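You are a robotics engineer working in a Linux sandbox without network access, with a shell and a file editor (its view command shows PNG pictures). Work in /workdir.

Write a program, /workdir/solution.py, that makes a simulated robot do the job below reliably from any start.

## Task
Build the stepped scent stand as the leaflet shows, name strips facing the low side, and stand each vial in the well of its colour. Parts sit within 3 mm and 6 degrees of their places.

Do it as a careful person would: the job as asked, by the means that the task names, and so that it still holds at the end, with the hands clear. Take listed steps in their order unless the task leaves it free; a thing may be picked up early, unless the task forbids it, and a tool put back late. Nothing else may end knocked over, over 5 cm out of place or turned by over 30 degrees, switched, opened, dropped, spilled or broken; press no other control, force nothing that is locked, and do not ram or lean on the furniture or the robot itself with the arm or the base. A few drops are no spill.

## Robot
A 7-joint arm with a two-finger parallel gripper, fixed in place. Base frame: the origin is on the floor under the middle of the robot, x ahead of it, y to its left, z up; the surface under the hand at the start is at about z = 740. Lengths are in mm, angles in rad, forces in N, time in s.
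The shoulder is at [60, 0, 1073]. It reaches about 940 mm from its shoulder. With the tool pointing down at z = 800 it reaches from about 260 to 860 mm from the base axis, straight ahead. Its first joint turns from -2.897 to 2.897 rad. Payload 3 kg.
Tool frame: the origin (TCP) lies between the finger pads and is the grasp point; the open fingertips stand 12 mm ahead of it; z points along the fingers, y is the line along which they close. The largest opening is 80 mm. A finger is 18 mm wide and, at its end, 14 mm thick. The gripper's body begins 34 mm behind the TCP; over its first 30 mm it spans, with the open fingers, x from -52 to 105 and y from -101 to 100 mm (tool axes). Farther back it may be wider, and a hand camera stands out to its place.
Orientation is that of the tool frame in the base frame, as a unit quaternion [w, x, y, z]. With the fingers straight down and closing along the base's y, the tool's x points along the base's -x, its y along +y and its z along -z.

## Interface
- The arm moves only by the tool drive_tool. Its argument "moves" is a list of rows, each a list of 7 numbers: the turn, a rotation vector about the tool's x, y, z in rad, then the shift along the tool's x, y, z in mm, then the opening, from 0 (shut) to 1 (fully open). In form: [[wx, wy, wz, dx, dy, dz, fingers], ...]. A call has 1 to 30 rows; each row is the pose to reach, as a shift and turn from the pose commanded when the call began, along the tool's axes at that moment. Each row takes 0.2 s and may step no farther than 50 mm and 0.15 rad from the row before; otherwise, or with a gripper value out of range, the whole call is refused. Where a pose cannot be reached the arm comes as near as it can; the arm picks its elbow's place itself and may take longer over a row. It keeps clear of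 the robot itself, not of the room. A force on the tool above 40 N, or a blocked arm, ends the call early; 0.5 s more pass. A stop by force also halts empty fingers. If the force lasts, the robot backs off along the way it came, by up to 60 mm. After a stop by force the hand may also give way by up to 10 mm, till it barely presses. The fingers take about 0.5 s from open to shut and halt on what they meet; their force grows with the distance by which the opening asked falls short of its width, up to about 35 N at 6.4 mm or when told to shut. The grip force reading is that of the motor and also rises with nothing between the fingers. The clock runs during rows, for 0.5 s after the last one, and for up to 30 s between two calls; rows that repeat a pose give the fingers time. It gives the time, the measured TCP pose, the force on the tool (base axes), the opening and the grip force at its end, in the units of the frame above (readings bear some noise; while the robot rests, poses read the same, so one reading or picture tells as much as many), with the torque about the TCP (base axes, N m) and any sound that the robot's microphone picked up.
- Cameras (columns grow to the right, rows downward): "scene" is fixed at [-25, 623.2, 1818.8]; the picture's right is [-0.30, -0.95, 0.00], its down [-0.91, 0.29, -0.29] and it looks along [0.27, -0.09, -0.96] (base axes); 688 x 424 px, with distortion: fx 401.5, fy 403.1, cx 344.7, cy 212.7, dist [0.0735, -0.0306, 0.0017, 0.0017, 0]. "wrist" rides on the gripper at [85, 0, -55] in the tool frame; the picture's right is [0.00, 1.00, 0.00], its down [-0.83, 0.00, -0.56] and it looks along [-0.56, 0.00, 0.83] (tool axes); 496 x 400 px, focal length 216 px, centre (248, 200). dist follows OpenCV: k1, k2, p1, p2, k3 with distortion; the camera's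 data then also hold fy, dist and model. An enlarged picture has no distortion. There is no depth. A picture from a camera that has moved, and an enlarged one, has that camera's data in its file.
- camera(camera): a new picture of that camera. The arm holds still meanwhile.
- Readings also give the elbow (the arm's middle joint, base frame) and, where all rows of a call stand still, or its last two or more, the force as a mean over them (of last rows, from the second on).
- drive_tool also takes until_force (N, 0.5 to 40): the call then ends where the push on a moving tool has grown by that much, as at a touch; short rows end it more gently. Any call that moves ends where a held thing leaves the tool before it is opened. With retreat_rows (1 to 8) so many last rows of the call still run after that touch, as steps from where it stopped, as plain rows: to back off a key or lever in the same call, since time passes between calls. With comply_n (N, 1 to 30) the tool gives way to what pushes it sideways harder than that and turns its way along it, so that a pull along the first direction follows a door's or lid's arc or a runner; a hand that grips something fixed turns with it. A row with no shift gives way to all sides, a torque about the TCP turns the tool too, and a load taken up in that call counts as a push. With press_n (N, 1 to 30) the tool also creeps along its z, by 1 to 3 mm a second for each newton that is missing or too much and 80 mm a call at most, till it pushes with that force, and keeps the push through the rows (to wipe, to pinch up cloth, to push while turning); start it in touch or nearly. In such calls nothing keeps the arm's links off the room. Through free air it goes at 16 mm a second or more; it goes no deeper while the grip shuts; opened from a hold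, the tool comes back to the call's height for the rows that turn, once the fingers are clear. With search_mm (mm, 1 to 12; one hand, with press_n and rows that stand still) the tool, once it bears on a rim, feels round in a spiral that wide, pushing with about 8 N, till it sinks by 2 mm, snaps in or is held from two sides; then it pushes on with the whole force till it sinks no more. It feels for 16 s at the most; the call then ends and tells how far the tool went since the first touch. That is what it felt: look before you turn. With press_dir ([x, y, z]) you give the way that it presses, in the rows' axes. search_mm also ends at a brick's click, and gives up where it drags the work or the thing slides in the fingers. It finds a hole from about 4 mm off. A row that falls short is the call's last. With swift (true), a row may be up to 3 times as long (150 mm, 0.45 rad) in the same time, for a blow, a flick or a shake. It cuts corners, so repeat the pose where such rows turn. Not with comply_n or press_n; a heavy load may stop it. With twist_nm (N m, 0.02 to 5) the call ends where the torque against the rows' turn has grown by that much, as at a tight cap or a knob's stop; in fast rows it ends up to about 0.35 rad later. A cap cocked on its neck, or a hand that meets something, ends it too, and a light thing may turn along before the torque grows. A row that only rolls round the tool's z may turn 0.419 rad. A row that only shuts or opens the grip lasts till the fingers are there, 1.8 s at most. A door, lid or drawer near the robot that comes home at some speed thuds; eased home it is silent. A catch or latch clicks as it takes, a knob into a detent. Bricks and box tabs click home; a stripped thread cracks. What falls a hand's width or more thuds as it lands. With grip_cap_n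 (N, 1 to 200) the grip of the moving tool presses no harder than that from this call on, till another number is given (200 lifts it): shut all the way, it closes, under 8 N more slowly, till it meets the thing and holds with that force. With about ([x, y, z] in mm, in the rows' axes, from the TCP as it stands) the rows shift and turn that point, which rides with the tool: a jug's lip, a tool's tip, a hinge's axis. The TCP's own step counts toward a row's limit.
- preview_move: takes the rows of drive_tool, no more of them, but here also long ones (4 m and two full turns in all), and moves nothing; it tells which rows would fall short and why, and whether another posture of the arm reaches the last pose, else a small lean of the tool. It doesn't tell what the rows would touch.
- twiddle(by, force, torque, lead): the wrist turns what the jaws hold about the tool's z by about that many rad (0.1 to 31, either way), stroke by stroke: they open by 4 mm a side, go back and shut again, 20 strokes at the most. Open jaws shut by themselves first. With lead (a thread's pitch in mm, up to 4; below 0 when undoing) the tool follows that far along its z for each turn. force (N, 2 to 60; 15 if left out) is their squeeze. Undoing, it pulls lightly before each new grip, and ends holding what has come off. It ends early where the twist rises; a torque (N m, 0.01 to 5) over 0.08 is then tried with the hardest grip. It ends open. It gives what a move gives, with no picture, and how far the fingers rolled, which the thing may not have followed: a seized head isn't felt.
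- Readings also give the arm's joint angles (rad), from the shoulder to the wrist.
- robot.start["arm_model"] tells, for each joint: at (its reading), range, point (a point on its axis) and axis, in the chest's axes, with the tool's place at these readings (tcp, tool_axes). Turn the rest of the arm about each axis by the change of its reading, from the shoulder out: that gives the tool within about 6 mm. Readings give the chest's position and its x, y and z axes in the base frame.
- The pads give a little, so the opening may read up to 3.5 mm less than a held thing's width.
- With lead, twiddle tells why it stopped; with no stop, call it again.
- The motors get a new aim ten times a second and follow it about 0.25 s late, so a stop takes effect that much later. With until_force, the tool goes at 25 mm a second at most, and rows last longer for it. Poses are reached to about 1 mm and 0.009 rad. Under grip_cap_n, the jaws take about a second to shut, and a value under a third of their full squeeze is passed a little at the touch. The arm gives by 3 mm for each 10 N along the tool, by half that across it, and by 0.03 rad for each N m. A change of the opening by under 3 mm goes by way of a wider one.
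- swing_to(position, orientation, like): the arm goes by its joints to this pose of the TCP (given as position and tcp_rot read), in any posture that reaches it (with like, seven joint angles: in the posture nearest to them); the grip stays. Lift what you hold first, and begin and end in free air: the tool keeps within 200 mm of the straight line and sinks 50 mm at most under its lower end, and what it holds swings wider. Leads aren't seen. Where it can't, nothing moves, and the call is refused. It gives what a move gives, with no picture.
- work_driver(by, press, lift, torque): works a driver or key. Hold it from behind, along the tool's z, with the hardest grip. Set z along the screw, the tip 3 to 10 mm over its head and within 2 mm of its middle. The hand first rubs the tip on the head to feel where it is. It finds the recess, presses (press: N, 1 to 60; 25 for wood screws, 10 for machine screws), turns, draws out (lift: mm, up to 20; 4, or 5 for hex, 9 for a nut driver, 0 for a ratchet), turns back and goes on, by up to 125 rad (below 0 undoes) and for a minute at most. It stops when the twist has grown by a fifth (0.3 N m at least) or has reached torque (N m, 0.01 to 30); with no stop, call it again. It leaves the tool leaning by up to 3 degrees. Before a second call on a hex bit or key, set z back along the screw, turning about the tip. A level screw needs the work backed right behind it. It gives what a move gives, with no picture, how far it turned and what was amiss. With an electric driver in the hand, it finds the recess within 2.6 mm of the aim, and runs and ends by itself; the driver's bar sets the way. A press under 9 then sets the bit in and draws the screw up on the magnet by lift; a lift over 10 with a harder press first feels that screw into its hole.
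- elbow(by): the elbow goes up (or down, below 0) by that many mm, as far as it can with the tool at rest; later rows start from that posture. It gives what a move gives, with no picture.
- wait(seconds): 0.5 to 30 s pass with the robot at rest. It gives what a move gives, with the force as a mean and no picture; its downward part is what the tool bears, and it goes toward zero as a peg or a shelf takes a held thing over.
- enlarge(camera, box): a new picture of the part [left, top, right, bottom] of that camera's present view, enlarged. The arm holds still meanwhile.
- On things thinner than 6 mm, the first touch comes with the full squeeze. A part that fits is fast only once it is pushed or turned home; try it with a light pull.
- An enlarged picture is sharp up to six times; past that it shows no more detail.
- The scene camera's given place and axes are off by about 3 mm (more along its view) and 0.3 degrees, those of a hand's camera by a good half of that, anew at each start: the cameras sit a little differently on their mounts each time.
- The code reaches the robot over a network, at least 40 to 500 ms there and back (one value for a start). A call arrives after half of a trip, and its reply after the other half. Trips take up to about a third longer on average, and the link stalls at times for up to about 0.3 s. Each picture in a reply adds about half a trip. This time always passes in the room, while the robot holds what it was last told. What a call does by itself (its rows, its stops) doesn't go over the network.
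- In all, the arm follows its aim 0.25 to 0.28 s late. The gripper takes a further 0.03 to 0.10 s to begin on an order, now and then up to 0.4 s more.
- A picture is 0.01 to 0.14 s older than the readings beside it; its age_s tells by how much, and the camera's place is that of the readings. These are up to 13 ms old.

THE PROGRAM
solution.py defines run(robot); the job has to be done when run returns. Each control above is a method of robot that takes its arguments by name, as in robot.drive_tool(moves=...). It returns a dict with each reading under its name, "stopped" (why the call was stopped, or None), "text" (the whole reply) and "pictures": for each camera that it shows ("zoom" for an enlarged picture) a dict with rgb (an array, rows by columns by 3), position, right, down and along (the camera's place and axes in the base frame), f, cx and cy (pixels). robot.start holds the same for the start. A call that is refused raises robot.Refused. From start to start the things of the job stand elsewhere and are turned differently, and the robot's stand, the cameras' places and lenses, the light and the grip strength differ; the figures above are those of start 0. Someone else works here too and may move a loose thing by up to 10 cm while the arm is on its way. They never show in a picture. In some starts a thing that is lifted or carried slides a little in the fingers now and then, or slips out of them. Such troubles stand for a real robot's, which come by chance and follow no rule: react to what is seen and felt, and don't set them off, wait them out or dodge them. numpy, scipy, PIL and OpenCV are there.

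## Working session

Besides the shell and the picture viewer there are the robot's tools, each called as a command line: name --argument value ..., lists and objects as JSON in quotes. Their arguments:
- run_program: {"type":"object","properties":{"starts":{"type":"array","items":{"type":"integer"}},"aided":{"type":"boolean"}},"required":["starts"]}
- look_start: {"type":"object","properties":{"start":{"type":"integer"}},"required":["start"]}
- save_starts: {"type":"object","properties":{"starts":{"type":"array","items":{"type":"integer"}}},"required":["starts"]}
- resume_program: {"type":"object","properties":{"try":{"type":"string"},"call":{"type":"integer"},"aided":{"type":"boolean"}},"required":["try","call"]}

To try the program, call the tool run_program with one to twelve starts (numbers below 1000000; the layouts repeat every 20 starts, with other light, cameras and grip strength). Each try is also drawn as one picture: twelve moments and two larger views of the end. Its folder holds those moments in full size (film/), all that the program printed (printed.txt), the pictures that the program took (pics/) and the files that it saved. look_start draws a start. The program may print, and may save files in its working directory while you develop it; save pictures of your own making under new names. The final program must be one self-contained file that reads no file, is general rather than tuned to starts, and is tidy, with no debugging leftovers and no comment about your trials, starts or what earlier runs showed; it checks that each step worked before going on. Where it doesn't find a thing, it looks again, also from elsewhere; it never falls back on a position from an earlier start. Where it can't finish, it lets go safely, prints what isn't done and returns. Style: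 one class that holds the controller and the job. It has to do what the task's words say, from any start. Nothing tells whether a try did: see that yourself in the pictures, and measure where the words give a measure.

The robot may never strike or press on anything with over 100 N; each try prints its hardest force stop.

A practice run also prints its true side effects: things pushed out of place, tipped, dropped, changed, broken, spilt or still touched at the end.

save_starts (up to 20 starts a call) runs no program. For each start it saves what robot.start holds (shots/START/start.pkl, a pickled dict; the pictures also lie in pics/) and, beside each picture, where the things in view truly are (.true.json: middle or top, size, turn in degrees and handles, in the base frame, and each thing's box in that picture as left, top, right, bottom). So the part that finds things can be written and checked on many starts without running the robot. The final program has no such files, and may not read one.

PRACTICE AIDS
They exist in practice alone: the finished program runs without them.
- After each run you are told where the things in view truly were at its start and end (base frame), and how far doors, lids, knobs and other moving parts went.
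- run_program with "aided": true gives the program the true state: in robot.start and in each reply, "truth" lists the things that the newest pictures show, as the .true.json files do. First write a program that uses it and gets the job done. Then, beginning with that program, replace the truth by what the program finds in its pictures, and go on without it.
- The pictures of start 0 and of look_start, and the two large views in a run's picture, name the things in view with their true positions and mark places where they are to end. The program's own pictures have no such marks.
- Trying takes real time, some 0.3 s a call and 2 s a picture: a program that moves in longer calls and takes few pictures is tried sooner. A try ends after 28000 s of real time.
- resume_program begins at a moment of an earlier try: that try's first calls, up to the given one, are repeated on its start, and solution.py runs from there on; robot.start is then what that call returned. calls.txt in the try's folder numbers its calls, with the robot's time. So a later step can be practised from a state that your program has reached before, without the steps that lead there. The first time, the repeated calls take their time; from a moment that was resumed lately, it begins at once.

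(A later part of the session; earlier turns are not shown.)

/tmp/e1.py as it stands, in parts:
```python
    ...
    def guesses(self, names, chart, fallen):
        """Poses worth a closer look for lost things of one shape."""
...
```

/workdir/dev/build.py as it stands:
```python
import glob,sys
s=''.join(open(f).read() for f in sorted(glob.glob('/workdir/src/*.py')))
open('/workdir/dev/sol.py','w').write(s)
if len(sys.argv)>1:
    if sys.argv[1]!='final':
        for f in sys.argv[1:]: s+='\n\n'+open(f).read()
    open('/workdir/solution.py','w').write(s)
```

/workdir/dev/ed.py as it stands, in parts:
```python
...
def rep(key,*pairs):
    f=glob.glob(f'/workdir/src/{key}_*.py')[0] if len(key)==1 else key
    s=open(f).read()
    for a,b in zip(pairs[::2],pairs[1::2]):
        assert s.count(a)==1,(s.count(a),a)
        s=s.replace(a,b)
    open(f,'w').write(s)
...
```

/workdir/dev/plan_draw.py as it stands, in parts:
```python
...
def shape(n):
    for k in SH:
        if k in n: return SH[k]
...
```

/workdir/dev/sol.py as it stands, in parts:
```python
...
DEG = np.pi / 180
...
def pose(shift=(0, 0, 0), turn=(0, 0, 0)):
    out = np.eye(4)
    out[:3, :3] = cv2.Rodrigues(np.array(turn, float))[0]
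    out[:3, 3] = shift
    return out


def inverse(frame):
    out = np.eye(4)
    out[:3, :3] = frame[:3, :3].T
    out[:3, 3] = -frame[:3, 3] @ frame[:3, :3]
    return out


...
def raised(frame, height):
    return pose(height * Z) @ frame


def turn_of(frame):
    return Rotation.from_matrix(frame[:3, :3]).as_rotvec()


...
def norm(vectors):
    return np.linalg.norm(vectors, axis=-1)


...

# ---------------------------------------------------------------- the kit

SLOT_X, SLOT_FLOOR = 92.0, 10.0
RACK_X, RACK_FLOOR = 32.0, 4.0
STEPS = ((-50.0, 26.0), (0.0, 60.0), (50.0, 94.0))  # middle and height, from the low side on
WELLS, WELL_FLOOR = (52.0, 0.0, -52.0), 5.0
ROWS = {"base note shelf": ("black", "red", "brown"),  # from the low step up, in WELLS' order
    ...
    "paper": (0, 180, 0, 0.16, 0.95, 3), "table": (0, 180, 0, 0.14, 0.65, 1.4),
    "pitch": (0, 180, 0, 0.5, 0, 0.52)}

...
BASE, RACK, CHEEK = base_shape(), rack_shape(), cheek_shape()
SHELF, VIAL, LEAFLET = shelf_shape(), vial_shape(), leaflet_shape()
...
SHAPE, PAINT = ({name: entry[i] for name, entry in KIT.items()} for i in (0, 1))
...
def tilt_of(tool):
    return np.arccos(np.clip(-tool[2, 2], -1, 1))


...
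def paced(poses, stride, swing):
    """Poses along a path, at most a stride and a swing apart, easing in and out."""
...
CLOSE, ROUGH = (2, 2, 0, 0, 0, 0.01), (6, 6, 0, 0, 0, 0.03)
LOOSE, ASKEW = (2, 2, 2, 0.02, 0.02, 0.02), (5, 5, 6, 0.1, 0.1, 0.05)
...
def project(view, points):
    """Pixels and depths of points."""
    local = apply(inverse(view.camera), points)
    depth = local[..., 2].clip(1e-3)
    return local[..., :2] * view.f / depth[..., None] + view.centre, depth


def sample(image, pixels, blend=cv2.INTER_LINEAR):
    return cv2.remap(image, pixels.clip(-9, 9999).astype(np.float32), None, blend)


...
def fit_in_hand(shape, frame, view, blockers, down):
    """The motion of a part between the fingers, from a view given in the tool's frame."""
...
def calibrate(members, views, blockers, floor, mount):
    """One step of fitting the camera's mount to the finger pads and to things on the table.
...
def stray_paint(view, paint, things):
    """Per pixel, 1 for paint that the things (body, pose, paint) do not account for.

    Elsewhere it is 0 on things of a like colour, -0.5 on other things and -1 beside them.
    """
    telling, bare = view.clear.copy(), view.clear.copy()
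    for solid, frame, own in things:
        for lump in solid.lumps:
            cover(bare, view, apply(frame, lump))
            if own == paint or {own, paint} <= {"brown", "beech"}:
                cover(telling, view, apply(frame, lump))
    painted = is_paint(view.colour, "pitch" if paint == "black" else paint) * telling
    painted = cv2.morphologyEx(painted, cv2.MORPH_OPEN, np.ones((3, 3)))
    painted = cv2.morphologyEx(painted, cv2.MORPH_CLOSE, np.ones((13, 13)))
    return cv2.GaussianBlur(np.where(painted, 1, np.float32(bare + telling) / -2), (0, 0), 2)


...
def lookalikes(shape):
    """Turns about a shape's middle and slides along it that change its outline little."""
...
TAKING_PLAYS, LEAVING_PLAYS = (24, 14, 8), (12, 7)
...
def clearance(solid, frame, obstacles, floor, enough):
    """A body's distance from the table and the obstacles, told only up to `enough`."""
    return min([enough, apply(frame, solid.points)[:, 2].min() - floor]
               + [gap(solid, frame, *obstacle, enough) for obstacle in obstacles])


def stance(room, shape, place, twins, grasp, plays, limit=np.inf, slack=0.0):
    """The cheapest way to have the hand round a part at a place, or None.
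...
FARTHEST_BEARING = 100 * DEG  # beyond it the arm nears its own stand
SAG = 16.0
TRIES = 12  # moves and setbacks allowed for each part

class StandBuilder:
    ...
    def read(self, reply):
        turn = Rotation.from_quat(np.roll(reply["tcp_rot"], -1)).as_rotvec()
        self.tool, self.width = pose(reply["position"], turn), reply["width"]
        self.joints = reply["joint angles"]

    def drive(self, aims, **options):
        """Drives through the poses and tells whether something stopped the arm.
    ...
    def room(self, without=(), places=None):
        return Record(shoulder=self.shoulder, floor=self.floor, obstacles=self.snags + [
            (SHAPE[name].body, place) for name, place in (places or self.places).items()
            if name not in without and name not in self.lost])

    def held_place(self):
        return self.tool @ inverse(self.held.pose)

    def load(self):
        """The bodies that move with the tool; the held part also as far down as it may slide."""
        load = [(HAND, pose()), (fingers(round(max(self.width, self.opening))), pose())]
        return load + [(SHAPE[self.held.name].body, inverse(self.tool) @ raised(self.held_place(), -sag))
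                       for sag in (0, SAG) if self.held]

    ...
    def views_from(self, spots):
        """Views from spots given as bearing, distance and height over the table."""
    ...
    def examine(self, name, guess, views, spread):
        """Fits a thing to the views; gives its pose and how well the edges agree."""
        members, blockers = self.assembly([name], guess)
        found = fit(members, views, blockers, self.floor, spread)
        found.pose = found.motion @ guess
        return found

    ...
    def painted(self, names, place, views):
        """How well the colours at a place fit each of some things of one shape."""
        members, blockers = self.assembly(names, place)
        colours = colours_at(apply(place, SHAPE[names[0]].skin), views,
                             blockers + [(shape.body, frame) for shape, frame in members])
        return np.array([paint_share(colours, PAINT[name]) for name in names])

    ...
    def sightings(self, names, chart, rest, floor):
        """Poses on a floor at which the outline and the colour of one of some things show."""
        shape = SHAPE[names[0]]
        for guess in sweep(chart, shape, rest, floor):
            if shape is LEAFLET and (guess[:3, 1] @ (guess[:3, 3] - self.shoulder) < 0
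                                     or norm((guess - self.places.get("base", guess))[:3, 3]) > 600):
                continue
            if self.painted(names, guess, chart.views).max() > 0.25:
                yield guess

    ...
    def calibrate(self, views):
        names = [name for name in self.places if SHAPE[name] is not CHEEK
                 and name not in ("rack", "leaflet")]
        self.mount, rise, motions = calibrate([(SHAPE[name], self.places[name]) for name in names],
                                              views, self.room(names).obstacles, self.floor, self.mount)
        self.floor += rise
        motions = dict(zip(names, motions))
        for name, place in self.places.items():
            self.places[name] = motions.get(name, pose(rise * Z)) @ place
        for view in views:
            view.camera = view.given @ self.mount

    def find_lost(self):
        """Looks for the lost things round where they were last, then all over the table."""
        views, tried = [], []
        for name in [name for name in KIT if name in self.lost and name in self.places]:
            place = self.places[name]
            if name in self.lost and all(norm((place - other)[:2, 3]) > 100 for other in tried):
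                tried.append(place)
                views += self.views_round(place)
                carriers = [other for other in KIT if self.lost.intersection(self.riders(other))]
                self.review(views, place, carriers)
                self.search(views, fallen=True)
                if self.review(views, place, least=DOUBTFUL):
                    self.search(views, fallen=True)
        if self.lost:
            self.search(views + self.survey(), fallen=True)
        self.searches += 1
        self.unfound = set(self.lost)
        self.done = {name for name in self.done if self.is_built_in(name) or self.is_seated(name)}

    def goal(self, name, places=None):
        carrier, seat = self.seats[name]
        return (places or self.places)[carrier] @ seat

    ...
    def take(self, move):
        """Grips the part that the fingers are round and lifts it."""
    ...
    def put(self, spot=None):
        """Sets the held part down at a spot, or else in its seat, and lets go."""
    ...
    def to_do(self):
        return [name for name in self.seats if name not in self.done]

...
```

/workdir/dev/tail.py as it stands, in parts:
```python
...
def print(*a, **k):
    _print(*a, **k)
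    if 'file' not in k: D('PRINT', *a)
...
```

```bash
cd /workdir && awk 'length>100 {print FILENAME":"FNR": "length}' src/*.py | wc -l; awk 'length>105 {print FILENAME":"FNR": "$0}' src/*.py; python3 -m pyflakes dev/sol.py 2>&1 | head; python3 - <<'E'
import re,ast
s=open('/workdir/dev/sol.py').read()
t=ast.parse(s)
names=set()
for n in ast.walk(t):
    if isinstance(n,(ast.FunctionDef,)):names.add(n.name)
for n in t.body:
    if isinstance(n,ast.Assign):
        for x in ast.walk(n):
            if isinstance(x,ast.Name) and isinstance(x.ctx,ast.Store):names.add(x.id)
print([n for n in names if len(re.findall(r'\b'+n+r'\b',s))<2])
print([n.name for n in ast.walk(t) if isinstance(n,ast.FunctionDef) and not ast.get_docstring(n) and n.col_offset<=4])
E
cat dev/ed.py
```

```text
27
src/d_vision.py:297:     twists += [np.r_[share * solid.radius * along, 0, 0, 0] for share in (-0.45, -0.3, -0.15, 0.15, 0.3, 0.45)]
src/e_plan.py:13:     if min(arm.spare - 3, arm.bend / DEG - 12, 100 - arm.twist / DEG, 150 - off_middle / DEG) < -2 * slack:
src/f_job.py:535:                 space = {vial: clearance(VIAL.body, self.places[vial], swept, -np.inf, 9) for vial in loose}
src/f_job.py:758:         print("Not done: " + ", ".join(self.to_do()) if self.to_do() else "The stand is built and filled.")
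python3.13: No module named pyflakes
['__init__']
['pose', 'inverse', 'apply', 'raised', 'turn_of', 'norm', 'unit', 'wrap', 'corners', 'circle', 'loop', 'rectangle', 'ring', 'slotted_board', 'base_shape', 'rack_shape', 'cheek_shape', 'shelf_shape', 'vial_shape', 'leaflet_shape', 'fingers', 'tilt_of', 'sample', 'weight_of_evidence', 'is_paint', 'paint_share', 'run', 'printed', 'refit', 'cover_of', 'scored', 'jolts', 'offers', '__init__', 'read', 'follow', 'press', 'set_fingers', 'room', 'held_place', 'is_built_in', 'look', 'paint_layers', 'calibrate', 'goal', 'is_seated', 'let_go', 'put_aside', 'to_do', 'build', 'run']
import glob
def rep(key,*pairs):
    f=glob.glob(f'/workdir/src/{key}_*.py')[0] if len(key)==1 else key
    s=open(f).read()
    for a,b in zip(pairs[::2],pairs[1::2]):
        assert s.count(a)==1,(s.count(a),a)
        s=s.replace(a,b)
    open(f,'w').write(s)
def cut(key,a,b,new):
    f=glob.glob(f'/workdir/src/{key}_*.py')[0] if len(key)==1 else key
    s=open(f).read();assert s.count(a)==1,(s.count(a),a);i=s.index(a);j=s.index(b,i+1) if b else len(s)
    open(f,'w').write(s[:i]+new+s[j:])
```

```bash
cd /workdir && awk 'length>100 {print FILENAME":"FNR": "$0}' src/*.py
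```

```text
src/b_parts.py:48:         square[:3, :3] = np.transpose([np.cross(side * closing, approach), side * closing, approach])
src/b_parts.py:149:     grasps += [Record(pose=grasp.pose @ pose(-4 * Z), width=21, cost=5)  # with the fingertips, for reach
src/d_vision.py:66:     """A shape's edge samples that the eye does not merely graze, and the flanks of its round parts."""
src/d_vision.py:146:             votes = strength[some] * np.exp(-0.5 * (miss / max(1, 0.3 * scale * float(scatter))) ** 2)
src/d_vision.py:173:                 for drop, swing in product((0, 7, 14, 21), (0, -5, 5, -12, 12))), key=weight_of_evidence)
src/d_vision.py:250:         return sum(sample(layer, project(view, points)[0]) for view, layer in zip(views, layers)).mean(1)
src/d_vision.py:297:     twists += [np.r_[share * solid.radius * along, 0, 0, 0] for share in (-0.45, -0.3, -0.15, 0.15, 0.3, 0.45)]
src/e_plan.py:13:     if min(arm.spare - 3, arm.bend / DEG - 12, 100 - arm.twist / DEG, 150 - off_middle / DEG) < -2 * slack:
src/e_plan.py:16:             + (arm.twist / 0.8) ** 2 + (max(0, off_middle - 125 * DEG) / 0.3) ** 2 + 0.1 * abs(arm.roll))
src/e_plan.py:61:     for grasp in sorted(shape.grasps, key=lambda grasp: grasp.cost + 6 * tilt_of(start @ grasp.pose)):
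src/e_plan.py:64:         put = take and stance(room, shape, goal, shape.twins, grasp, LEAVING_PLAYS, left - take.cost)
src/f_job.py:47:             self.aim = self.tool if astray else batch[-1] @ pose(0.6 * lag[:3, 3], 0.4 * turn_of(lag))
src/f_job.py:75:         self.drive(paced([self.aim, raised(self.aim, height - self.tool[2, 3])], stride, 0.1), **touch)
src/f_job.py:122:         return load + [(SHAPE[self.held.name].body, inverse(self.tool) @ raised(self.held_place(), -sag))
src/f_job.py:155:             slide = fit_in_hand(shape, inverse(self.held.pose), in_hand, blockers, -self.tool[2, :3])
src/f_job.py:176:         return self.views_from([(bearing + 90 * np.sin(a) / distance, distance + 70 * np.cos(a), 230)
src/f_job.py:251:             level = any(norm((rest - self.places[name])[2, :3]) < 1e-3 for rest in SHAPE[name].rests)
src/f_job.py:281:                                      or norm((guess - self.places.get("base", guess))[:3, 3]) > 600):
src/f_job.py:315:                 found.overlap = 0.7 * found.overlap + 0.6 * self.painted([name], found.pose, views)[0]
src/f_job.py:322:                 for solid, place in self.room().obstacles if solid is SHELF.body or solid is BASE.body}
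src/f_job.py:331:             guesses += [guess @ change for guess in guesses[:varied] for change in lookalikes(shape)]
src/f_job.py:353:                 if found.amount > 40 and clearance(shape.body, clear_of_well, taken, -np.inf, 0) > -3.5:
src/f_job.py:383:             return max(options, key=lambda option: option[:3, 0] @ self.places.get(name, place)[:3, 0])
src/f_job.py:411:                                               views, self.room(names).obstacles, self.floor, self.mount)
src/f_job.py:535:                 space = {vial: clearance(VIAL.body, self.places[vial], swept, -np.inf, 9) for vial in loose}
src/f_job.py:709:         home = move.name == name and np.allclose(move.goal, self.goal(name), atol=(0.1,) * 3 + (10,))
src/f_job.py:758:         print("Not done: " + ", ".join(self.to_do()) if self.to_do() else "The stand is built and filled.")
```

```bash
cd /workdir && cp -r src dev/keep/src022 && cd dev && PYTHONPATH=. python3 - <<'E'
from ed import *
rep('b',
'''        square[:3, :3] = np.transpose([np.cross(side * closing, approach), side * closing, approach])
''','''        square[:3, :3] = np.c_[np.cross(side * closing, approach), side * closing, approach]
''',
'''    grasps += [Record(pose=grasp.pose @ pose(-4 * Z), width=21, cost=5)  # with the fingertips, for reach
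''','''    grasps += [Record(pose=grasp.pose @ pose(-4 * Z), width=21, cost=5)  # by the tips, for reach
''',
'''    "pitch": (0, 180, 0, 0.5, 0, 0.52)}''','''    "deep black": (0, 180, 0, 0.5, 0, 0.52)}''',
'''# ---------------------------------------------------------------- the kit

''','''# ---------------------------------------------------------------- the kit
# A shape has a body; edges and drums (radius, height) that show in a picture; a skin of
# points that bear its colour; and rests, the ways it can lie. A part that is handled also has
# grasps; twins, the turns that leave it as it is; and perches, the ways it can stand on end.

''')
rep('d',
'''"""A shape's edge samples that the eye does not merely graze, and the flanks of its round parts."""''',
'''"""A shape's edge samples that the eye does not merely graze, and its round parts' flanks."""''',
'''            votes = strength[some] * np.exp(-0.5 * (miss / max(1, 0.3 * scale * float(scatter))) ** 2)
''','''            blur = max(1, 0.3 * scale * float(scatter))
            votes = strength[some] * np.exp(-0.5 * (miss / blur) ** 2)
''',
'''                for drop, swing in product((0, 7, 14, 21), (0, -5, 5, -12, 12))), key=weight_of_evidence)
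''','''                for drop, swing in product((0, 7, 14, 21), (0, -5, 5, -12, 12))),
               key=weight_of_evidence)
''',
'''        return sum(sample(layer, project(view, points)[0]) for view, layer in zip(views, layers)).mean(1)
''','''        return sum(sample(layer, project(view, points)[0])
                   for view, layer in zip(views, layers)).mean(1)
''',
'''    twists += [np.r_[share * solid.radius * along, 0, 0, 0] for share in (-0.45, -0.3, -0.15, 0.15, 0.3, 0.45)]
''','''    twists += [np.r_[share * solid.radius * along, 0, 0, 0]
               for share in (-0.45, -0.3, -0.15, 0.15, 0.3, 0.45)]
''',
'"pitch" if','"deep black" if')
rep('e',
'''    if min(arm.spare - 3, arm.bend / DEG - 12, 100 - arm.twist / DEG, 150 - off_middle / DEG) < -2 * slack:
''','''    margins = arm.spare - 3, arm.bend / DEG - 12, 100 - arm.twist / DEG, 150 - off_middle / DEG
    if min(margins) < -2 * slack:
''',
'''            + (arm.twist / 0.8) ** 2 + (max(0, off_middle - 125 * DEG) / 0.3) ** 2 + 0.1 * abs(arm.roll))
''','''            + (arm.twist / 0.8) ** 2 + (max(0, off_middle - 125 * DEG) / 0.3) ** 2
            + 0.1 * abs(arm.roll))
''',
'''    for grasp in sorted(shape.grasps, key=lambda grasp: grasp.cost + 6 * tilt_of(start @ grasp.pose)):
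''','''    for grasp in sorted(shape.grasps, key=lambda one: one.cost + 6 * tilt_of(start @ one.pose)):
''',
'''        put = take and stance(room, shape, goal, shape.twins, grasp, LEAVING_PLAYS, left - take.cost)
''','''        put = take and stance(room, shape, goal, shape.twins, grasp, LEAVING_PLAYS,
                              left - take.cost)
''')
rep('f',
'SAG = 16.0\n','SAG = 16.0  # room left under a carried part, in case it slides\n',
'''            self.aim = self.tool if astray else batch[-1] @ pose(0.6 * lag[:3, 3], 0.4 * turn_of(lag))
''','''            steered = batch[-1] @ pose(0.6 * lag[:3, 3], 0.4 * turn_of(lag))
            self.aim = self.tool if astray else steered
''',
'''        self.drive(paced([self.aim, raised(self.aim, height - self.tool[2, 3])], stride, 0.1), **touch)
''','''        bottom = raised(self.aim, height - self.tool[2, 3])
        self.drive(paced([self.aim, bottom], stride, 0.1), **touch)
''',
'''        return load + [(SHAPE[self.held.name].body, inverse(self.tool) @ raised(self.held_place(), -sag))
                       for sag in (0, SAG) if self.held]
''','''        for sag in (0, SAG) if self.held else ():
            place = raised(self.held_place(), -sag)
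            load.append((SHAPE[self.held.name].body, inverse(self.tool) @ place))
        return load
''',
'''            slide = fit_in_hand(shape, inverse(self.held.pose), in_hand, blockers, -self.tool[2, :3])
''','''            slide = fit_in_hand(shape, inverse(self.held.pose), in_hand, blockers, -back[:3, 2])
''',
'''        return self.views_from([(bearing + 90 * np.sin(a) / distance, distance + 70 * np.cos(a), 230)
                                for a in np.array([-60, 180, 60]) * DEG + self.searches])
''','''        return self.views_from([
            (bearing + 90 * np.sin(angle) / distance, distance + 70 * np.cos(angle), 230)
            for angle in np.array([-60, 180, 60]) * DEG + self.searches])
''',
'''            level = any(norm((rest - self.places[name])[2, :3]) < 1e-3 for rest in SHAPE[name].rests)
            found = self.examine(name, self.places[name], views, CLOSE if level else LOOSE)
''','''            place = self.places[name]
            level = any(norm((rest - place)[2, :3]) < 1e-3 for rest in SHAPE[name].rests)
            found = self.examine(name, place, views, CLOSE if level else LOOSE)
''',
'''            if shape is LEAFLET and (guess[:3, 1] @ (guess[:3, 3] - self.shoulder) < 0
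                                     or norm((guess - self.places.get("base", guess))[:3, 3]) > 600):
                continue
''','''            faces_robot = guess[:3, 1] @ (guess[:3, 3] - self.shoulder) >= 0
            near_base = norm((guess - self.places.get("base", guess))[:3, 3]) <= 600
            if shape is LEAFLET and not (faces_robot and near_base):
                continue
''',
'''                found.overlap = 0.7 * found.overlap + 0.6 * self.painted([name], found.pose, views)[0]
''','''                cap = self.painted([name], found.pose, views)[0]
                found.overlap = 0.7 * found.overlap + 0.6 * cap
''',
'''                for solid, place in self.room().obstacles if solid is SHELF.body or solid is BASE.body}
''','''                for solid, place in self.room().obstacles
                if solid is SHELF.body or solid is BASE.body}
''',
'''            guesses += [guess @ change for guess in guesses[:varied] for change in lookalikes(shape)]
''','''            guesses += [best @ change for best in guesses[:varied] for change in lookalikes(shape)]
''',
'''                if found.amount > 40 and clearance(shape.body, clear_of_well, taken, -np.inf, 0) > -3.5:
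''','''                if (found.amount > 40
                        and clearance(shape.body, clear_of_well, taken, -np.inf, 0) > -3.5):
''',
'''            return max(options, key=lambda option: option[:3, 0] @ self.places.get(name, place)[:3, 0])
''','''            before = self.places.get(name, place)
            return max(options, key=lambda option: option[:3, 0] @ before[:3, 0])
''',
'''        self.mount, rise, motions = calibrate([(SHAPE[name], self.places[name]) for name in names],
                                              views, self.room(names).obstacles, self.floor, self.mount)
''','''        members = [(SHAPE[name], self.places[name]) for name in names]
        self.mount, rise, motions = calibrate(members, views, self.room(names).obstacles,
                                              self.floor, self.mount)
''',
'''                space = {vial: clearance(VIAL.body, self.places[vial], swept, -np.inf, 9) for vial in loose}
''','''                space = {vial: clearance(VIAL.body, self.places[vial], swept, -np.inf, 9)
                         for vial in loose}
''',
'''        home = move.name == name and np.allclose(move.goal, self.goal(name), atol=(0.1,) * 3 + (10,))
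        return self.put(None if home else move.goal)
''','''        to_seat = np.allclose(move.goal, self.goal(name), atol=(0.1, 0.1, 0.1, 10))
        return self.put(None if move.name == name and to_seat else move.goal)
''',
'''        print("Not done: " + ", ".join(self.to_do()) if self.to_do() else "The stand is built and filled.")
''','''        left = ", ".join(self.to_do())
        print(f"Not done: {left}." if left else "The stand is built and filled.")
''')
E
cd /workdir && python3 dev/build.py dev/tail.py && awk 'length>100' dev/sol.py | wc -l && cd dev && OMP_NUM_THREADS=1 python3 t11.py ../runs/021_start61 && cat t8.py | head -50
```

```text
0
61  err 1.0 black vial leaf [2.4] | low 0.43 1.0 second cheek | paint 0.68 0.74 orange vial | false 0.46 0.78 shelf 19s
# offline dry run of the planner
from plan_draw import *
import sol,os
L=pickle.load(open('dev/layouts.pkl','rb'))
def maker(s):
    B=StandBuilder(Record(start=pickle.load(open(f'shots/{s%20}/start.pkl','rb')),Refused=KeyError));ch=list(CHEEKS)
    for n,f in L[s%20]:
        n={'slotted base':'base','cheek rack':'rack'}.get(n,n.replace(' scent',''))
        if 'leaflet' in n:n='leaflet'
        if n=='stepped cheek':n=ch.pop()
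        if n in KIT:B.places[n]=f
    B.lost=set()
    feet=np.vstack([apply(p,b.points)[:,:2] for b,p in B.room().obstacles])
    B.table=Record(views=[],things=[],rim=ConvexHull(feet).equations)
    return B
sol.colours_at=lambda *a:np.zeros((0,3))
def dry(B):
    o=[]
    for name in B.seats:
        for k in range(6):
            if name in B.done:break
            m=B.next_move(name)
            if not m:o.append(name[:3]+':XXXX');B.places[name]=B.goal(name);B.done.add(name);break
            B.opening=B.width=m.take.opening;rm=B.room();ld=B.load()
            r1=route(rm,ld,free_above(rm,ld,B.aim),free_above(rm,ld,m.take.tool))
            B.held=Record(name=m.name,pose=m.grasp.pose);rm=B.room([m.name]);ld=B.load();B.held=None
            r2=route(rm,ld,free_above(rm,ld,m.take.tool),free_above(rm,ld,m.put.tool));B.aim=m.put.tool
            w=''
            for r in (r1,r2):
                if r is None:w+='NOROUTE';continue
                A=[posture(B.shoulder,t) for t in r]
                if min(a.spare for a in A)<5 or min(a.bend for a in A)<.12 or max(a.twist for a in A)>2:w+='(!sp%.0f b%.2f t%.1f)'%(min(a.spare for a in A),min(a.bend for a in A),max(a.twist for a in A))
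            B.places[m.name]=m.goal
            seated=m.name==name and B.is_seated(name)
            if seated:B.done.add(name)
            if not seated or m.cost>7 or w:o.append('%s%s:%.0f/%d%s'%('' if seated else 'DRAG-' if m.drags else 'PARK-',m.name[:3],m.cost,round(tilt_of(m.take.tool)/DEG),w))
        else:o.append('LOOP')
    return o
if __name__=='__main__':
  for s in map(int,sys.argv[1:]):
    t0=time.time();B=maker(s);B.choose_seating();t1=time.time()
    print(s,' '.join(dry(B)),'%.0f+%.0fs'%(t1-t0,time.time()-t1),flush=True)
```

run_program --starts '[100,102,103,109,116,117,104,107]'

```text
start 100: the program ran to its end; ended at 580 s after 379 calls; force stops 0; side effects: none; picture: runs/023_start100/film.png
truly, at the start (base frame, mm): slotted base middle [425.0, 536.0, 751.0], turned 52.0 degrees; stepped cheek middle [571.0, 470.0, 799.0], turned -49.0 degrees; stepped cheek middle [613.0, 422.0, 799.0], turned -49.0 degrees; base note shelf middle [175.0, 742.0, 748.0], turned 59.0 degrees; brown scent vial middle [533.0, 245.0, 772.0], turned -130.0 degrees; red scent vial middle [421.0, 316.0, 772.0], turned 63.0 degrees; heart note shelf middle [45.0, 799.0, 748.0], turned -111.0 degrees; pink scent vial middle [635.0, 349.0, 772.0], turned 64.0 degrees; purple scent vial middle [491.0, 267.0, 772.0], turned -28.0 degrees; blue scent vial middle [561.0, 280.0, 772.0], turned 102.0 degrees; top note shelf middle [309.0, 662.0, 748.0], turned 38.0 degrees; yellow scent vial middle [723.0, 375.0, 772.0], turned -34.0 degrees; orange scent vial middle [368.0, 362.0, 772.0], turned -95.0 degrees; green scent vial middle [625.0, 282.0, 772.0], turned -109.0 degrees; cheek rack middle [592.0, 446.0, 749.0], turned -49.0 degrees
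truly, at the end (base frame, mm): slotted base middle [425.0, 536.0, 751.0], turned 52.0 degrees; stepped cheek middle [482.0, 609.0, 805.0], turned 52.0 degrees; stepped cheek middle [369.0, 464.0, 805.0], turned 52.0 degrees; base note shelf middle [464.0, 506.0, 784.0], turned 52.0 degrees; brown scent vial middle [432.0, 465.0, 813.0], turned -168.0 degrees; red scent vial middle [464.0, 506.0, 813.0], turned 11.0 degrees; black scent vial middle [496.0, 547.0, 813.0], turned 109.0 degrees; heart note shelf middle [426.0, 536.0, 818.0], turned 52.0 degrees; pink scent vial middle [394.0, 496.0, 847.0], turned -3.0 degrees; purple scent vial middle [426.0, 536.0, 847.0], turned -81.0 degrees; blue scent vial middle [458.0, 578.0, 847.0], turned 34.0 degrees; top note shelf middle [386.0, 567.0, 852.0], turned 52.0 degrees; yellow scent vial middle [354.0, 527.0, 881.0], turned 3.0 degrees; orange scent vial middle [386.0, 568.0, 881.0], turned -74.0 degrees; green scent vial middle [418.0, 609.0, 881.0], turned -87.0 degrees; cheek rack middle [592.0, 446.0, 749.0], turned -49.0 degrees
truly, parts that move: gift box right front ear turns from 90 (shut) to 0 (open) degrees: 0 at the start, 0 to 0 on the way, 0 at the end
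The stand is built and filled.

start 102: the program ran to its end; ended at 621 s after 390 calls; force stops 0; side effects: none; picture: runs/023_start102/film.png
truly, at the start (base frame, mm): slotted base middle [436.0, 414.0, 751.0], turned 53.0 degrees; stepped cheek middle [594.0, 258.0, 799.0], turned -46.0 degrees; stepped cheek middle [639.0, 212.0, 799.0], turned -46.0 degrees; base note shelf middle [249.0, 580.0, 748.0], turned 51.0 degrees; brown scent vial middle [547.0, 41.0, 772.0], turned -119.0 degrees; red scent vial middle [296.0, 273.0, 772.0], turned -17.0 degrees; black scent vial middle [160.0, 429.0, 772.0], turned -105.0 degrees; heart note shelf middle [46.0, 630.0, 748.0], turned -123.0 degrees; pink scent vial middle [478.0, 111.0, 772.0], turned -146.0 degrees; purple scent vial middle [378.0, 235.0, 772.0], turned -50.0 degrees; blue scent vial middle [464.0, 7.0, 772.0], turned -132.0 degrees; top note shelf middle [305.0, 487.0, 748.0], turned 44.0 degrees; yellow scent vial middle [566.0, 311.0, 772.0], turned 167.0 degrees; orange scent vial middle [621.0, 109.0, 772.0], turned -94.0 degrees; green scent vial middle [560.0, -12.0, 772.0], turned 143.0 degrees; cheek rack middle [617.0, 235.0, 749.0], turned -46.0 degrees
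truly, at the end (base frame, mm): slotted base middle [436.0, 414.0, 751.0], turned 53.0 degrees; stepped cheek middle [491.0, 488.0, 805.0], turned 53.0 degrees; stepped cheek middle [381.0, 341.0, 805.0], turned 53.0 degrees; base note shelf middle [476.0, 385.0, 784.0], turned 53.0 degrees; brown scent vial middle [444.0, 344.0, 813.0], turned -141.0 degrees; red scent vial middle [475.0, 385.0, 813.0], turned -84.0 degrees; black scent vial middle [507.0, 427.0, 813.0], turned 158.0 degrees; heart note shelf middle [436.0, 414.0, 818.0], turned 53.0 degrees; pink scent vial middle [406.0, 373.0, 847.0], turned 163.0 degrees; purple scent vial middle [437.0, 414.0, 847.0], turned -146.0 degrees; blue scent vial middle [468.0, 455.0, 847.0], turned -168.0 degrees; top note shelf middle [396.0, 445.0, 852.0], turned 53.0 degrees; yellow scent vial middle [365.0, 404.0, 881.0], turned -169.0 degrees; orange scent vial middle [396.0, 445.0, 881.0], turned -56.0 degrees; green scent vial middle [428.0, 486.0, 881.0], turned -149.0 degrees; leaflet middle [685.0, 565.0, 873.0], turned -45.0 degrees
The stand is built and filled.

start 103: the program ran to its end; ended at 749 s after 436 calls; force stops 0; side effects: none; picture: runs/023_start103/film.png
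truly, at the start (base frame, mm): slotted base middle [494.0, 567.0, 751.0], turned -142.0 degrees; stepped cheek middle [615.0, 363.0, 799.0], turned -17.0 degrees; stepped cheek middle [676.0, 345.0, 799.0], turned -17.0 degrees; base note shelf middle [328.0, 716.0, 748.0], turned 46.0 degrees; brown scent vial middle [484.0, 308.0, 772.0], turned 101.0 degrees; red scent vial middle [377.0, 397.0, 772.0], turned 65.0 degrees; black scent vial middle [304.0, 482.0, 772.0], turned 131.0 degrees; heart note shelf middle [237.0, 841.0, 748.0], turned 7.0 degrees; pink scent vial middle [431.0, 325.0, 772.0], turned 138.0 degrees; purple scent vial middle [784.0, 440.0, 772.0], turned -21.0 degrees; blue scent vial middle [509.0, 232.0, 772.0], turned 48.0 degrees; top note shelf middle [314.0, 602.0, 748.0], turned 45.0 degrees; yellow scent vial middle [466.0, 210.0, 772.0], turned 128.0 degrees; orange scent vial middle [587.0, 156.0, 772.0], turned 88.0 degrees; green scent vial middle [695.0, 220.0, 772.0], turned 177.0 degrees; cheek rack middle [645.0, 354.0, 749.0], turned -17.0 degrees
truly, at the end (base frame, mm): slotted base middle [494.0, 567.0, 751.0], turned -142.0 degrees; stepped cheek middle [421.0, 511.0, 805.0], turned 38.0 degrees; stepped cheek middle [566.0, 624.0, 805.0], turned 38.0 degrees; base note shelf middle [524.0, 529.0, 784.0], turned 38.0 degrees; brown scent vial middle [482.0, 497.0, 813.0], turned 33.0 degrees; red scent vial middle [523.0, 529.0, 813.0], turned -18.0 degrees; black scent vial middle [564.0, 561.0, 813.0], turned -131.0 degrees; heart note shelf middle [493.0, 568.0, 818.0], turned 38.0 degrees; pink scent vial middle [452.0, 537.0, 847.0], turned 55.0 degrees; purple scent vial middle [493.0, 569.0, 847.0],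 turned 77.0 degrees; blue scent vial middle [535.0, 600.0, 847.0], turned -19.0 degrees; top note shelf middle [463.0, 607.0, 852.0], turned 38.0 degrees; yellow scent vial middle [422.0, 576.0, 881.0], turned 151.0 degrees; orange scent vial middle [463.0, 608.0, 881.0], turned 128.0 degrees; green scent vial middle [504.0, 640.0, 881.0], turned -141.0 degrees; cheek rack middle [645.0, 354.0, 749.0], turned -17.0 degrees
truly, parts that move: gift box right front ear turns from 90 (shut) to 0 (open) degrees: 0 at the start, 0 to 0 on the way, 0 at the end
The stand is built and filled.

start 109: the program ran to its end; ended at 896 s after 554 calls; force stops 0; side effects: none; picture: runs/023_start109/film.png
truly, at the start (base frame, mm): slotted base middle [710.0, 393.0, 751.0], turned 44.0 degrees; stepped cheek middle [799.0, 270.0, 799.0], turned -35.0 degrees; stepped cheek middle [852.0, 233.0, 799.0], turned -35.0 degrees; base note shelf middle [481.0, 561.0, 748.0], turned 57.0 degrees; brown scent vial middle [703.0, 129.0, 772.0], turned -171.0 degrees; red scent vial middle [843.0, 78.0, 772.0], turned -59.0 degrees; black scent vial middle [633.0, 143.0, 772.0], turned 120.0 degrees; heart note shelf middle [395.0, 679.0, 748.0], turned -112.0 degrees; pink scent vial middle [575.0, 188.0, 772.0], turned 10.0 degrees; purple scent vial middle [922.0, 163.0, 772.0], turned 116.0 degrees; blue scent vial middle [716.0, 60.0, 772.0], turned 37.0 degrees; top note shelf middle [573.0, 504.0, 748.0], turned -136.0 degrees; yellow scent vial middle [542.0, 347.0, 772.0], turned 164.0 degrees; orange scent vial middle [767.0, 103.0, 772.0], turned -4.0 degrees; green scent vial middle [584.0, 245.0, 772.0], turned 23.0 degrees
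truly, at the end (base frame, mm): slotted base middle [710.0, 393.0, 751.0], turned 44.0 degrees; stepped cheek middle [643.0, 330.0, 805.0], turned -136.0 degrees; stepped cheek middle [776.0, 457.0, 805.0], turned -136.0 degrees; base note shelf middle [676.0, 429.0, 784.0], turned -136.0 degrees; brown scent vial middle [713.0, 464.0, 813.0], turned 127.0 degrees; red scent vial middle [676.0, 429.0, 813.0], turned -104.0 degrees; black scent vial middle [639.0, 393.0, 813.0], turned 74.0 degrees; heart note shelf middle [710.0, 394.0, 818.0], turned -136.0 degrees; pink scent vial middle [747.0, 430.0, 847.0], turned 143.0 degrees; purple scent vial middle [710.0, 394.0, 847.0], turned 54.0 degrees; blue scent vial middle [672.0, 358.0, 847.0], turned 171.0 degrees; top note shelf middle [745.0, 356.0, 852.0], turned -136.0 degrees; yellow scent vial middle [783.0, 393.0, 881.0], turned 164.0 degrees; orange scent vial middle [745.0, 357.0, 881.0], turned 10.0 degrees; green scent vial middle [708.0, 321.0, 881.0], turned 21.0 degrees; cheek rack middle [825.0, 252.0, 749.0], turned -35.0 degrees
truly, parts that move: gift box inner wall turns from 90 (shut) to 0 (open) degrees: 0 at the start, 0 to 0 on the way, 0 at the end
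At the red vial: the red vial is not seen as it was set down.
At the brown vial: the brown vial is not seen as it was set down.
At the brown vial: not found: brown vial.
The stand is built and filled.

start 116: the program ran to its end; ended at 701 s after 421 calls; force stops 0; side effects: none; picture: runs/023_start116/film.png
truly, at the start (base frame, mm): slotted base middle [582.0, 394.0, 751.0], turned -47.0 degrees; stepped cheek middle [764.0, 341.0, 799.0], turned -41.0 degrees; stepped cheek middle [812.0, 299.0, 799.0], turned -41.0 degrees; base note shelf middle [345.0, 572.0, 748.0], turned 23.0 degrees; brown scent vial middle [851.0, 219.0, 772.0], turned -57.0 degrees; red scent vial middle [615.0, 137.0, 772.0], turned -6.0 degrees; black scent vial middle [664.0, 216.0, 772.0], turned -143.0 degrees; heart note shelf middle [250.0, 695.0, 748.0], turned 54.0 degrees; pink scent vial middle [717.0, 191.0, 772.0], turned -99.0 degrees; purple scent vial middle [685.0, 484.0, 772.0], turned -59.0 degrees; blue scent vial middle [443.0, 220.0, 772.0], turned -164.0 degrees; top note shelf middle [461.0, 526.0, 748.0], turned 49.0 degrees; yellow scent vial middle [673.0, 107.0, 772.0], turned 143.0 degrees; orange scent vial middle [741.0, 65.0, 772.0], turned 165.0 degrees; green scent vial middle [890.0, 242.0, 772.0], turned -129.0 degrees; votive middle [133.0, 713.0, 754.0], turned -45.0 degrees
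truly, at the end (base frame, mm): slotted base middle [582.0, 394.0, 751.0], turned -47.0 degrees; stepped cheek middle [519.0, 461.0, 805.0], turned 133.0 degrees; stepped cheek middle [645.0, 327.0, 805.0], turned 133.0 degrees; base note shelf middle [618.0, 428.0, 784.0], turned 134.0 degrees; brown scent vial middle [655.0, 390.0, 813.0], turned 137.0 degrees; red scent vial middle [618.0, 428.0, 813.0], turned 41.0 degrees; black scent vial middle [583.0, 465.0, 813.0], turned -84.0 degrees; heart note shelf middle [583.0, 394.0, 818.0], turned 134.0 degrees; pink scent vial middle [618.0, 357.0, 847.0], turned -71.0 degrees; purple scent vial middle [583.0, 394.0, 847.0], turned -14.0 degrees; blue scent vial middle [547.0, 432.0, 847.0], turned -149.0 degrees; top note shelf middle [546.0, 359.0, 852.0], turned 134.0 degrees; yellow scent vial middle [583.0, 322.0, 881.0], turned 155.0 degrees; orange scent vial middle [546.0, 359.0, 881.0], turned -152.0 degrees; green scent vial middle [509.0, 397.0, 881.0], turned 65.0 degrees; cheek rack middle [788.0, 320.0, 749.0], turned -41.0 degrees
At the first cheek: the first cheek does not go in.
The stand is built and filled.

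start 117: the program ran to its end; ended at 654 s after 422 calls; force stops 0; side effects: none; picture: runs/023_start117/film.png
truly, at the start (base frame, mm): slotted base middle [549.0, 210.0, 751.0], turned 49.0 degrees; stepped cheek middle [791.0, 232.0, 799.0], turned -51.0 degrees; stepped cheek middle [831.0, 183.0, 799.0], turned -51.0 degrees; base note shelf middle [266.0, 539.0, 748.0], turned -132.0 degrees; brown scent vial middle [746.0, 30.0, 772.0], turned -157.0 degrees; red scent vial middle [810.0, 59.0, 772.0], turned 116.0 degrees; black scent vial middle [925.0, 150.0, 772.0], turned -34.0 degrees; heart note shelf middle [384.0, 402.0, 748.0], turned -17.0 degrees; pink scent vial middle [670.0, 117.0, 772.0], turned 177.0 degrees; purple scent vial middle [588.0, 416.0, 772.0], turned 82.0 degrees; blue scent vial middle [668.0, 27.0, 772.0], turned -101.0 degrees; top note shelf middle [687.0, 428.0, 748.0], turned 137.0 degrees; yellow scent vial middle [655.0, 335.0, 772.0], turned 175.0 degrees; orange scent vial middle [818.0, -5.0, 772.0], turned -84.0 degrees; green scent vial middle [898.0, 105.0, 772.0], turned -78.0 degrees
truly, at the end (base frame, mm): slotted base middle [549.0, 210.0, 751.0], turned 49.0 degrees; stepped cheek middle [489.0, 141.0, 805.0], turned 49.0 degrees; stepped cheek middle [610.0, 279.0, 805.0], turned 49.0 degrees; base note shelf middle [587.0, 177.0, 784.0], turned 49.0 degrees; brown scent vial middle [552.0, 139.0, 813.0], turned -17.0 degrees; red scent vial middle [587.0, 178.0, 813.0], turned -104.0 degrees; black scent vial middle [622.0, 216.0, 813.0], turned 149.0 degrees; heart note shelf middle [550.0, 210.0, 818.0], turned 49.0 degrees; pink scent vial middle [516.0, 171.0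, 847.0], turned 119.0 degrees; purple scent vial middle [550.0, 211.0, 847.0], turned 10.0 degrees; blue scent vial middle [584.0, 249.0, 847.0], turned -140.0 degrees; top note shelf middle [512.0, 243.0, 852.0], turned 49.0 degrees; yellow scent vial middle [478.0, 204.0, 881.0], turned 148.0 degrees; orange scent vial middle [513.0, 244.0, 881.0], turned -49.0 degrees; green scent vial middle [547.0, 283.0, 881.0], turned 137.0 degrees; cheek rack middle [811.0, 207.0, 749.0], turned -51.0 degrees
At the black vial: row 1 steps farther than a row can; nothing moved.
At the black vial: row 1 steps farther than a row can; nothing moved.
The stand is built and filled.

start 104: the program ran to its end; ended at 674 s after 431 calls; force stops 0; side effects: none; picture: runs/023_start104/film.png
truly, at the start (base frame, mm): slotted base middle [259.0, 484.0, 751.0], turned -51.0 degrees; stepped cheek middle [417.0, 349.0, 799.0], turned -45.0 degrees; stepped cheek middle [462.0, 303.0, 799.0], turned -45.0 degrees; base note shelf middle [148.0, 761.0, 748.0], turned 46.0 degrees; brown scent vial middle [203.0, 299.0, 772.0], turned -162.0 degrees; red scent vial middle [278.0, 275.0, 772.0], turned 104.0 degrees; black scent vial middle [126.0, 405.0, 772.0], turned 141.0 degrees; heart note shelf middle [29.0, 778.0, 748.0], turned 65.0 degrees; pink scent vial middle [546.0, 293.0, 772.0], turned -165.0 degrees; purple scent vial middle [376.0, 554.0, 772.0], turned -47.0 degrees; blue scent vial middle [342.0, 223.0, 772.0], turned -101.0 degrees; top note shelf middle [123.0, 618.0, 748.0], turned 47.0 degrees; yellow scent vial middle [477.0, 243.0, 772.0], turned 155.0 degrees; orange scent vial middle [255.0, 228.0, 772.0], turned 6.0 degrees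; green scent vial middle [157.0, 359.0, 772.0], turned 149.0 degrees; cheek rack middle [439.0, 326.0, 749.0], turned -45.0 degrees
truly, at the end (base frame, mm): slotted base middle [259.0, 484.0, 751.0], turned -51.0 degrees; stepped cheek middle [317.0, 412.0, 805.0], turned 129.0 degrees; stepped cheek middle [202.0, 555.0, 805.0], turned 129.0 degrees; base note shelf middle [299.0, 515.0, 784.0], turned 129.0 degrees; brown scent vial middle [332.0, 474.0, 813.0], turned 132.0 degrees; red scent vial middle [298.0, 514.0, 813.0], turned 173.0 degrees; black scent vial middle [267.0, 555.0, 813.0], turned -14.0 degrees; heart note shelf middle [260.0, 484.0, 818.0], turned 129.0 degrees; pink scent vial middle [292.0, 444.0, 847.0], turned -156.0 degrees; purple scent vial middle [260.0, 485.0, 847.0], turned -67.0 degrees; blue scent vial middle [227.0, 525.0, 847.0], turned 103.0 degrees; top note shelf middle [220.0, 453.0, 852.0], turned 129.0 degrees; yellow scent vial middle [254.0, 413.0, 881.0], turned -166.0 degrees; orange scent vial middle [221.0, 454.0, 881.0], turned 45.0 degrees; green scent vial middle [188.0, 493.0, 881.0], turned 158.0 degrees; cheek rack middle [439.0, 326.0, 749.0], turned -45.0 degrees
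The stand is built and filled.

start 107: the program ran to its end; ended at 633 s after 403 calls; force stops 0; side effects: none; picture: runs/023_start107/film.png
truly, at the start (base frame, mm): slotted base middle [474.0, 317.0, 751.0], turned 36.0 degrees; stepped cheek middle [759.0, 247.0, 799.0], turned -36.0 degrees; stepped cheek middle [811.0, 209.0, 799.0], turned -36.0 degrees; base note shelf middle [351.0, 537.0, 748.0], turned 45.0 degrees; brown scent vial middle [683.0, 114.0, 772.0], turned -68.0 degrees; red scent vial middle [747.0, 80.0, 772.0], turned -35.0 degrees; black scent vial middle [590.0, 26.0, 772.0], turned 59.0 degrees; heart note shelf middle [272.0, 617.0, 748.0], turned -156.0 degrees; pink scent vial middle [664.0, 299.0, 772.0], turned 171.0 degrees; purple scent vial middle [551.0, 481.0, 772.0], turned 109.0 degrees; blue scent vial middle [709.0, 4.0, 772.0], turned 127.0 degrees; top note shelf middle [401.0, 458.0, 748.0], turned 43.0 degrees; yellow scent vial middle [587.0, 216.0, 772.0], turned 103.0 degrees; orange scent vial middle [898.0, 181.0, 772.0], turned 105.0 degrees; green scent vial middle [655.0, 442.0, 772.0], turned -60.0 degrees
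truly, at the end (base frame, mm): slotted base middle [475.0, 317.0, 751.0], turned 36.0 degrees; stepped cheek middle [400.0, 263.0, 805.0], turned 36.0 degrees; stepped cheek middle [549.0, 371.0, 805.0], turned 36.0 degrees; base note shelf middle [504.0, 277.0, 784.0], turned 36.0 degrees; brown scent vial middle [461.0, 247.0, 813.0], turned 58.0 degrees; red scent vial middle [504.0, 277.0, 813.0], turned 91.0 degrees; black scent vial middle [546.0, 308.0, 813.0], turned 20.0 degrees; heart note shelf middle [475.0, 317.0, 818.0], turned 36.0 degrees; pink scent vial middle [433.0, 286.0, 847.0], turned 87.0 degrees; purple scent vial middle [476.0, 316.0, 847.0], turned -65.0 degrees; blue scent vial middle [518.0, 347.0, 847.0], turned 88.0 degrees; top note shelf middle [446.0, 358.0, 852.0], turned 36.0 degrees; yellow scent vial middle [404.0, 328.0, 881.0], turned 124.0 degrees; orange scent vial middle [446.0, 358.0, 881.0], turned -69.0 degrees; green scent vial middle [488.0, 389.0, 881.0], turned -70.0 degrees; leaflet middle [764.0, 555.0, 873.0], turned -48.0 degrees
The stand is built and filled.
```

```bash
cd /workdir && cp dev/sol.py dev/keep/run023.py && cp dev/sol.py solution.py && cat dev/ev.sh dev/seg.sh; grep -n "PRINT" runs/023_start117/dbg.txt runs/023_start109/dbg.txt runs/023_start116/dbg.txt; grep -B14 -A6 -m1 "row 1 steps" runs/023_start117/dbg.txt | cut -c1-220
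```

```text
#!/bin/bash
# events of runs
for d in "$@"; do echo "== $d"; grep -h "SLID\|DROP\|FOUND\|PRINT\|END\|TAKE.*cost [0-9][0-9]\|Error" $d/dbg.txt | grep -v "slipped out" | sed 's/  */ /g;s/\[ /[/g;s/PRINT At the //;s/ lost set()//;s/\.0\b//g;s/ note//g;s/[(),]//g' | cut -c1-150 | awk '{k=$0;sub(/^[0-9]+ /,"",k);sub(/ [0-9]+s$/,"",k); if(!(k in s))print; s[k]=1}'; done
#!/bin/bash
awk -v a=$2 -v b=$3 '$1>=a&&$1<=b' runs/$1/dbg.txt | grep -v "${4:- ex review\|ex search\|fit <}" | sed -E "s/ +/ /g;s/q \[[^]]*\] //;s/, 'press_dir': \[[^]]*\]//;s/[',]//g;s/ \. drive//" | cut -c1-150
runs/023_start117/dbg.txt:959:342 PRINT At the black vial: row 1 steps farther than a row can; nothing moved.
runs/023_start117/dbg.txt:987:348 PRINT At the black vial: row 1 steps farther than a row can; nothing moved.
runs/023_start117/dbg.txt:1156:422 PRINT The stand is built and filled.
runs/023_start109/dbg.txt:999:438 PRINT At the red vial: the red vial is not seen as it was set down.
runs/023_start109/dbg.txt:1255:471 PRINT At the brown vial: the brown vial is not seen as it was set down.
runs/023_start109/dbg.txt:1602:508 PRINT At the brown vial: not found: brown vial.
runs/023_start109/dbg.txt:1990:554 PRINT The stand is built and filled.
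runs/023_start116/dbg.txt:255:79 PRINT At the first cheek: the first cheek does not go in.
runs/023_start116/dbg.txt:977:421 PRINT The stand is built and filled.
339   ex review orange vial [513.3 243.  848.9] 0.62 116 paint 0.91/0 [ 0.6  0.5 -0. ] [ 0. -0.  0.]
339   ex review yellow vial [479.3 204.1 848.9] 0.63 129 paint 1.00/0 [0.9 0.7 0. ] [ 0.  0. -0.]
340    . drive 8 {'until_force': 6} [624.4, 214.9, 863.1] F [-0.1, -0.5, -0.5] w 20.6 q [0.26, 0.7, -0.02, 1.57, 0.4, 1.38, 0.52] t 531.4  
341 SLID 0.53 69 [-10.3  -0.1   5.7] [ 0.1 13.6  0.1]
341   ex review base [549.9 209.6 739.9] 0.74 875 paint 0.00/0 [-0.  0. -0.] [-0.  0.  0.]
341   ex review base note shelf [587.4 176.4 775.9] 0.69 283 paint 1.00/0 [-0.1 -0.  -0. ] [ 0.  -0.   0.2]
341   ex review heart note shelf [550.3 209.6 809.9] 0.74 261 paint 1.00/0 [ 0.  0. -0.] [-0.   0.   0.1]
341   ex review top note shelf [512.6 242.5 843.9] 0.83 292 paint 1.00/0 [ 0.  0. -0.] [-0.  0. -0.]
341   ex review blue vial [584.7 248.8 814.9] 0.53 70 paint 1.00/0 [0.1 0.2 0. ] [-0. -0. -0.]
341   ex review purple vial [550.9 210.1 814.9] 0.52 110 paint 0.95/0 [0.6 0.5 0. ] [ 0. -0. -0.]
341   ex review pink vial [516.5 170.8 814.9] 0.57 120 paint 1.00/0 [0.5 0.3 0. ] [-0. -0.  0.]
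341   ex review green vial [547.8 281.7 848.9] 0.59 80 paint 1.00/0 [0.9 0.  0. ] [ 0.  0. -0.]
341   ex review orange vial [513.4 243.  848.9] 0.55 48 paint 0.00/0 [0.8 0.5 0. ] [ 0. -0. -0.]
341   ex review yellow vial [481.1 204.3 848.9] 0.62 25 paint 0.00/0 [ 2.7  0.9 -0. ] [ 0. -0.  0.]
342 PRINT At the black vial: row 1 steps farther than a row can; nothing moved.
342 PUT black vial seat
343    . drive 11  [623.0, 215.6, 952.6] F [1.0, -0.3, -0.9] w 20.6 q [0.25, 0.57, -0.02, 1.54, 0.39, 1.52, 0.58] t 535.0  
344    . drive 8  [615.7, 216.6, 936.0] F [-0.5, 0.2, -0.5] w 20.6 q [0.32, 0.48, -0.01, 1.71, 0.2, 1.29, 0.42] t 537.2  
345 SLID 0.56 56 [ 7.8 -0.2 -1.3] [  0. -12.   0.]
345   ex review base [549.7 209.8 739.9] 0.70 1036 paint 1.00/0 [-0.2  0.2 -0. ] [-0.  0.  0.]
345   ex review base note shelf [587.2 176.5 775.9] 0.69 354 paint 0.63/0 [-0.  -0.1 -0. ] [ 0.  -0.   0.1]
```

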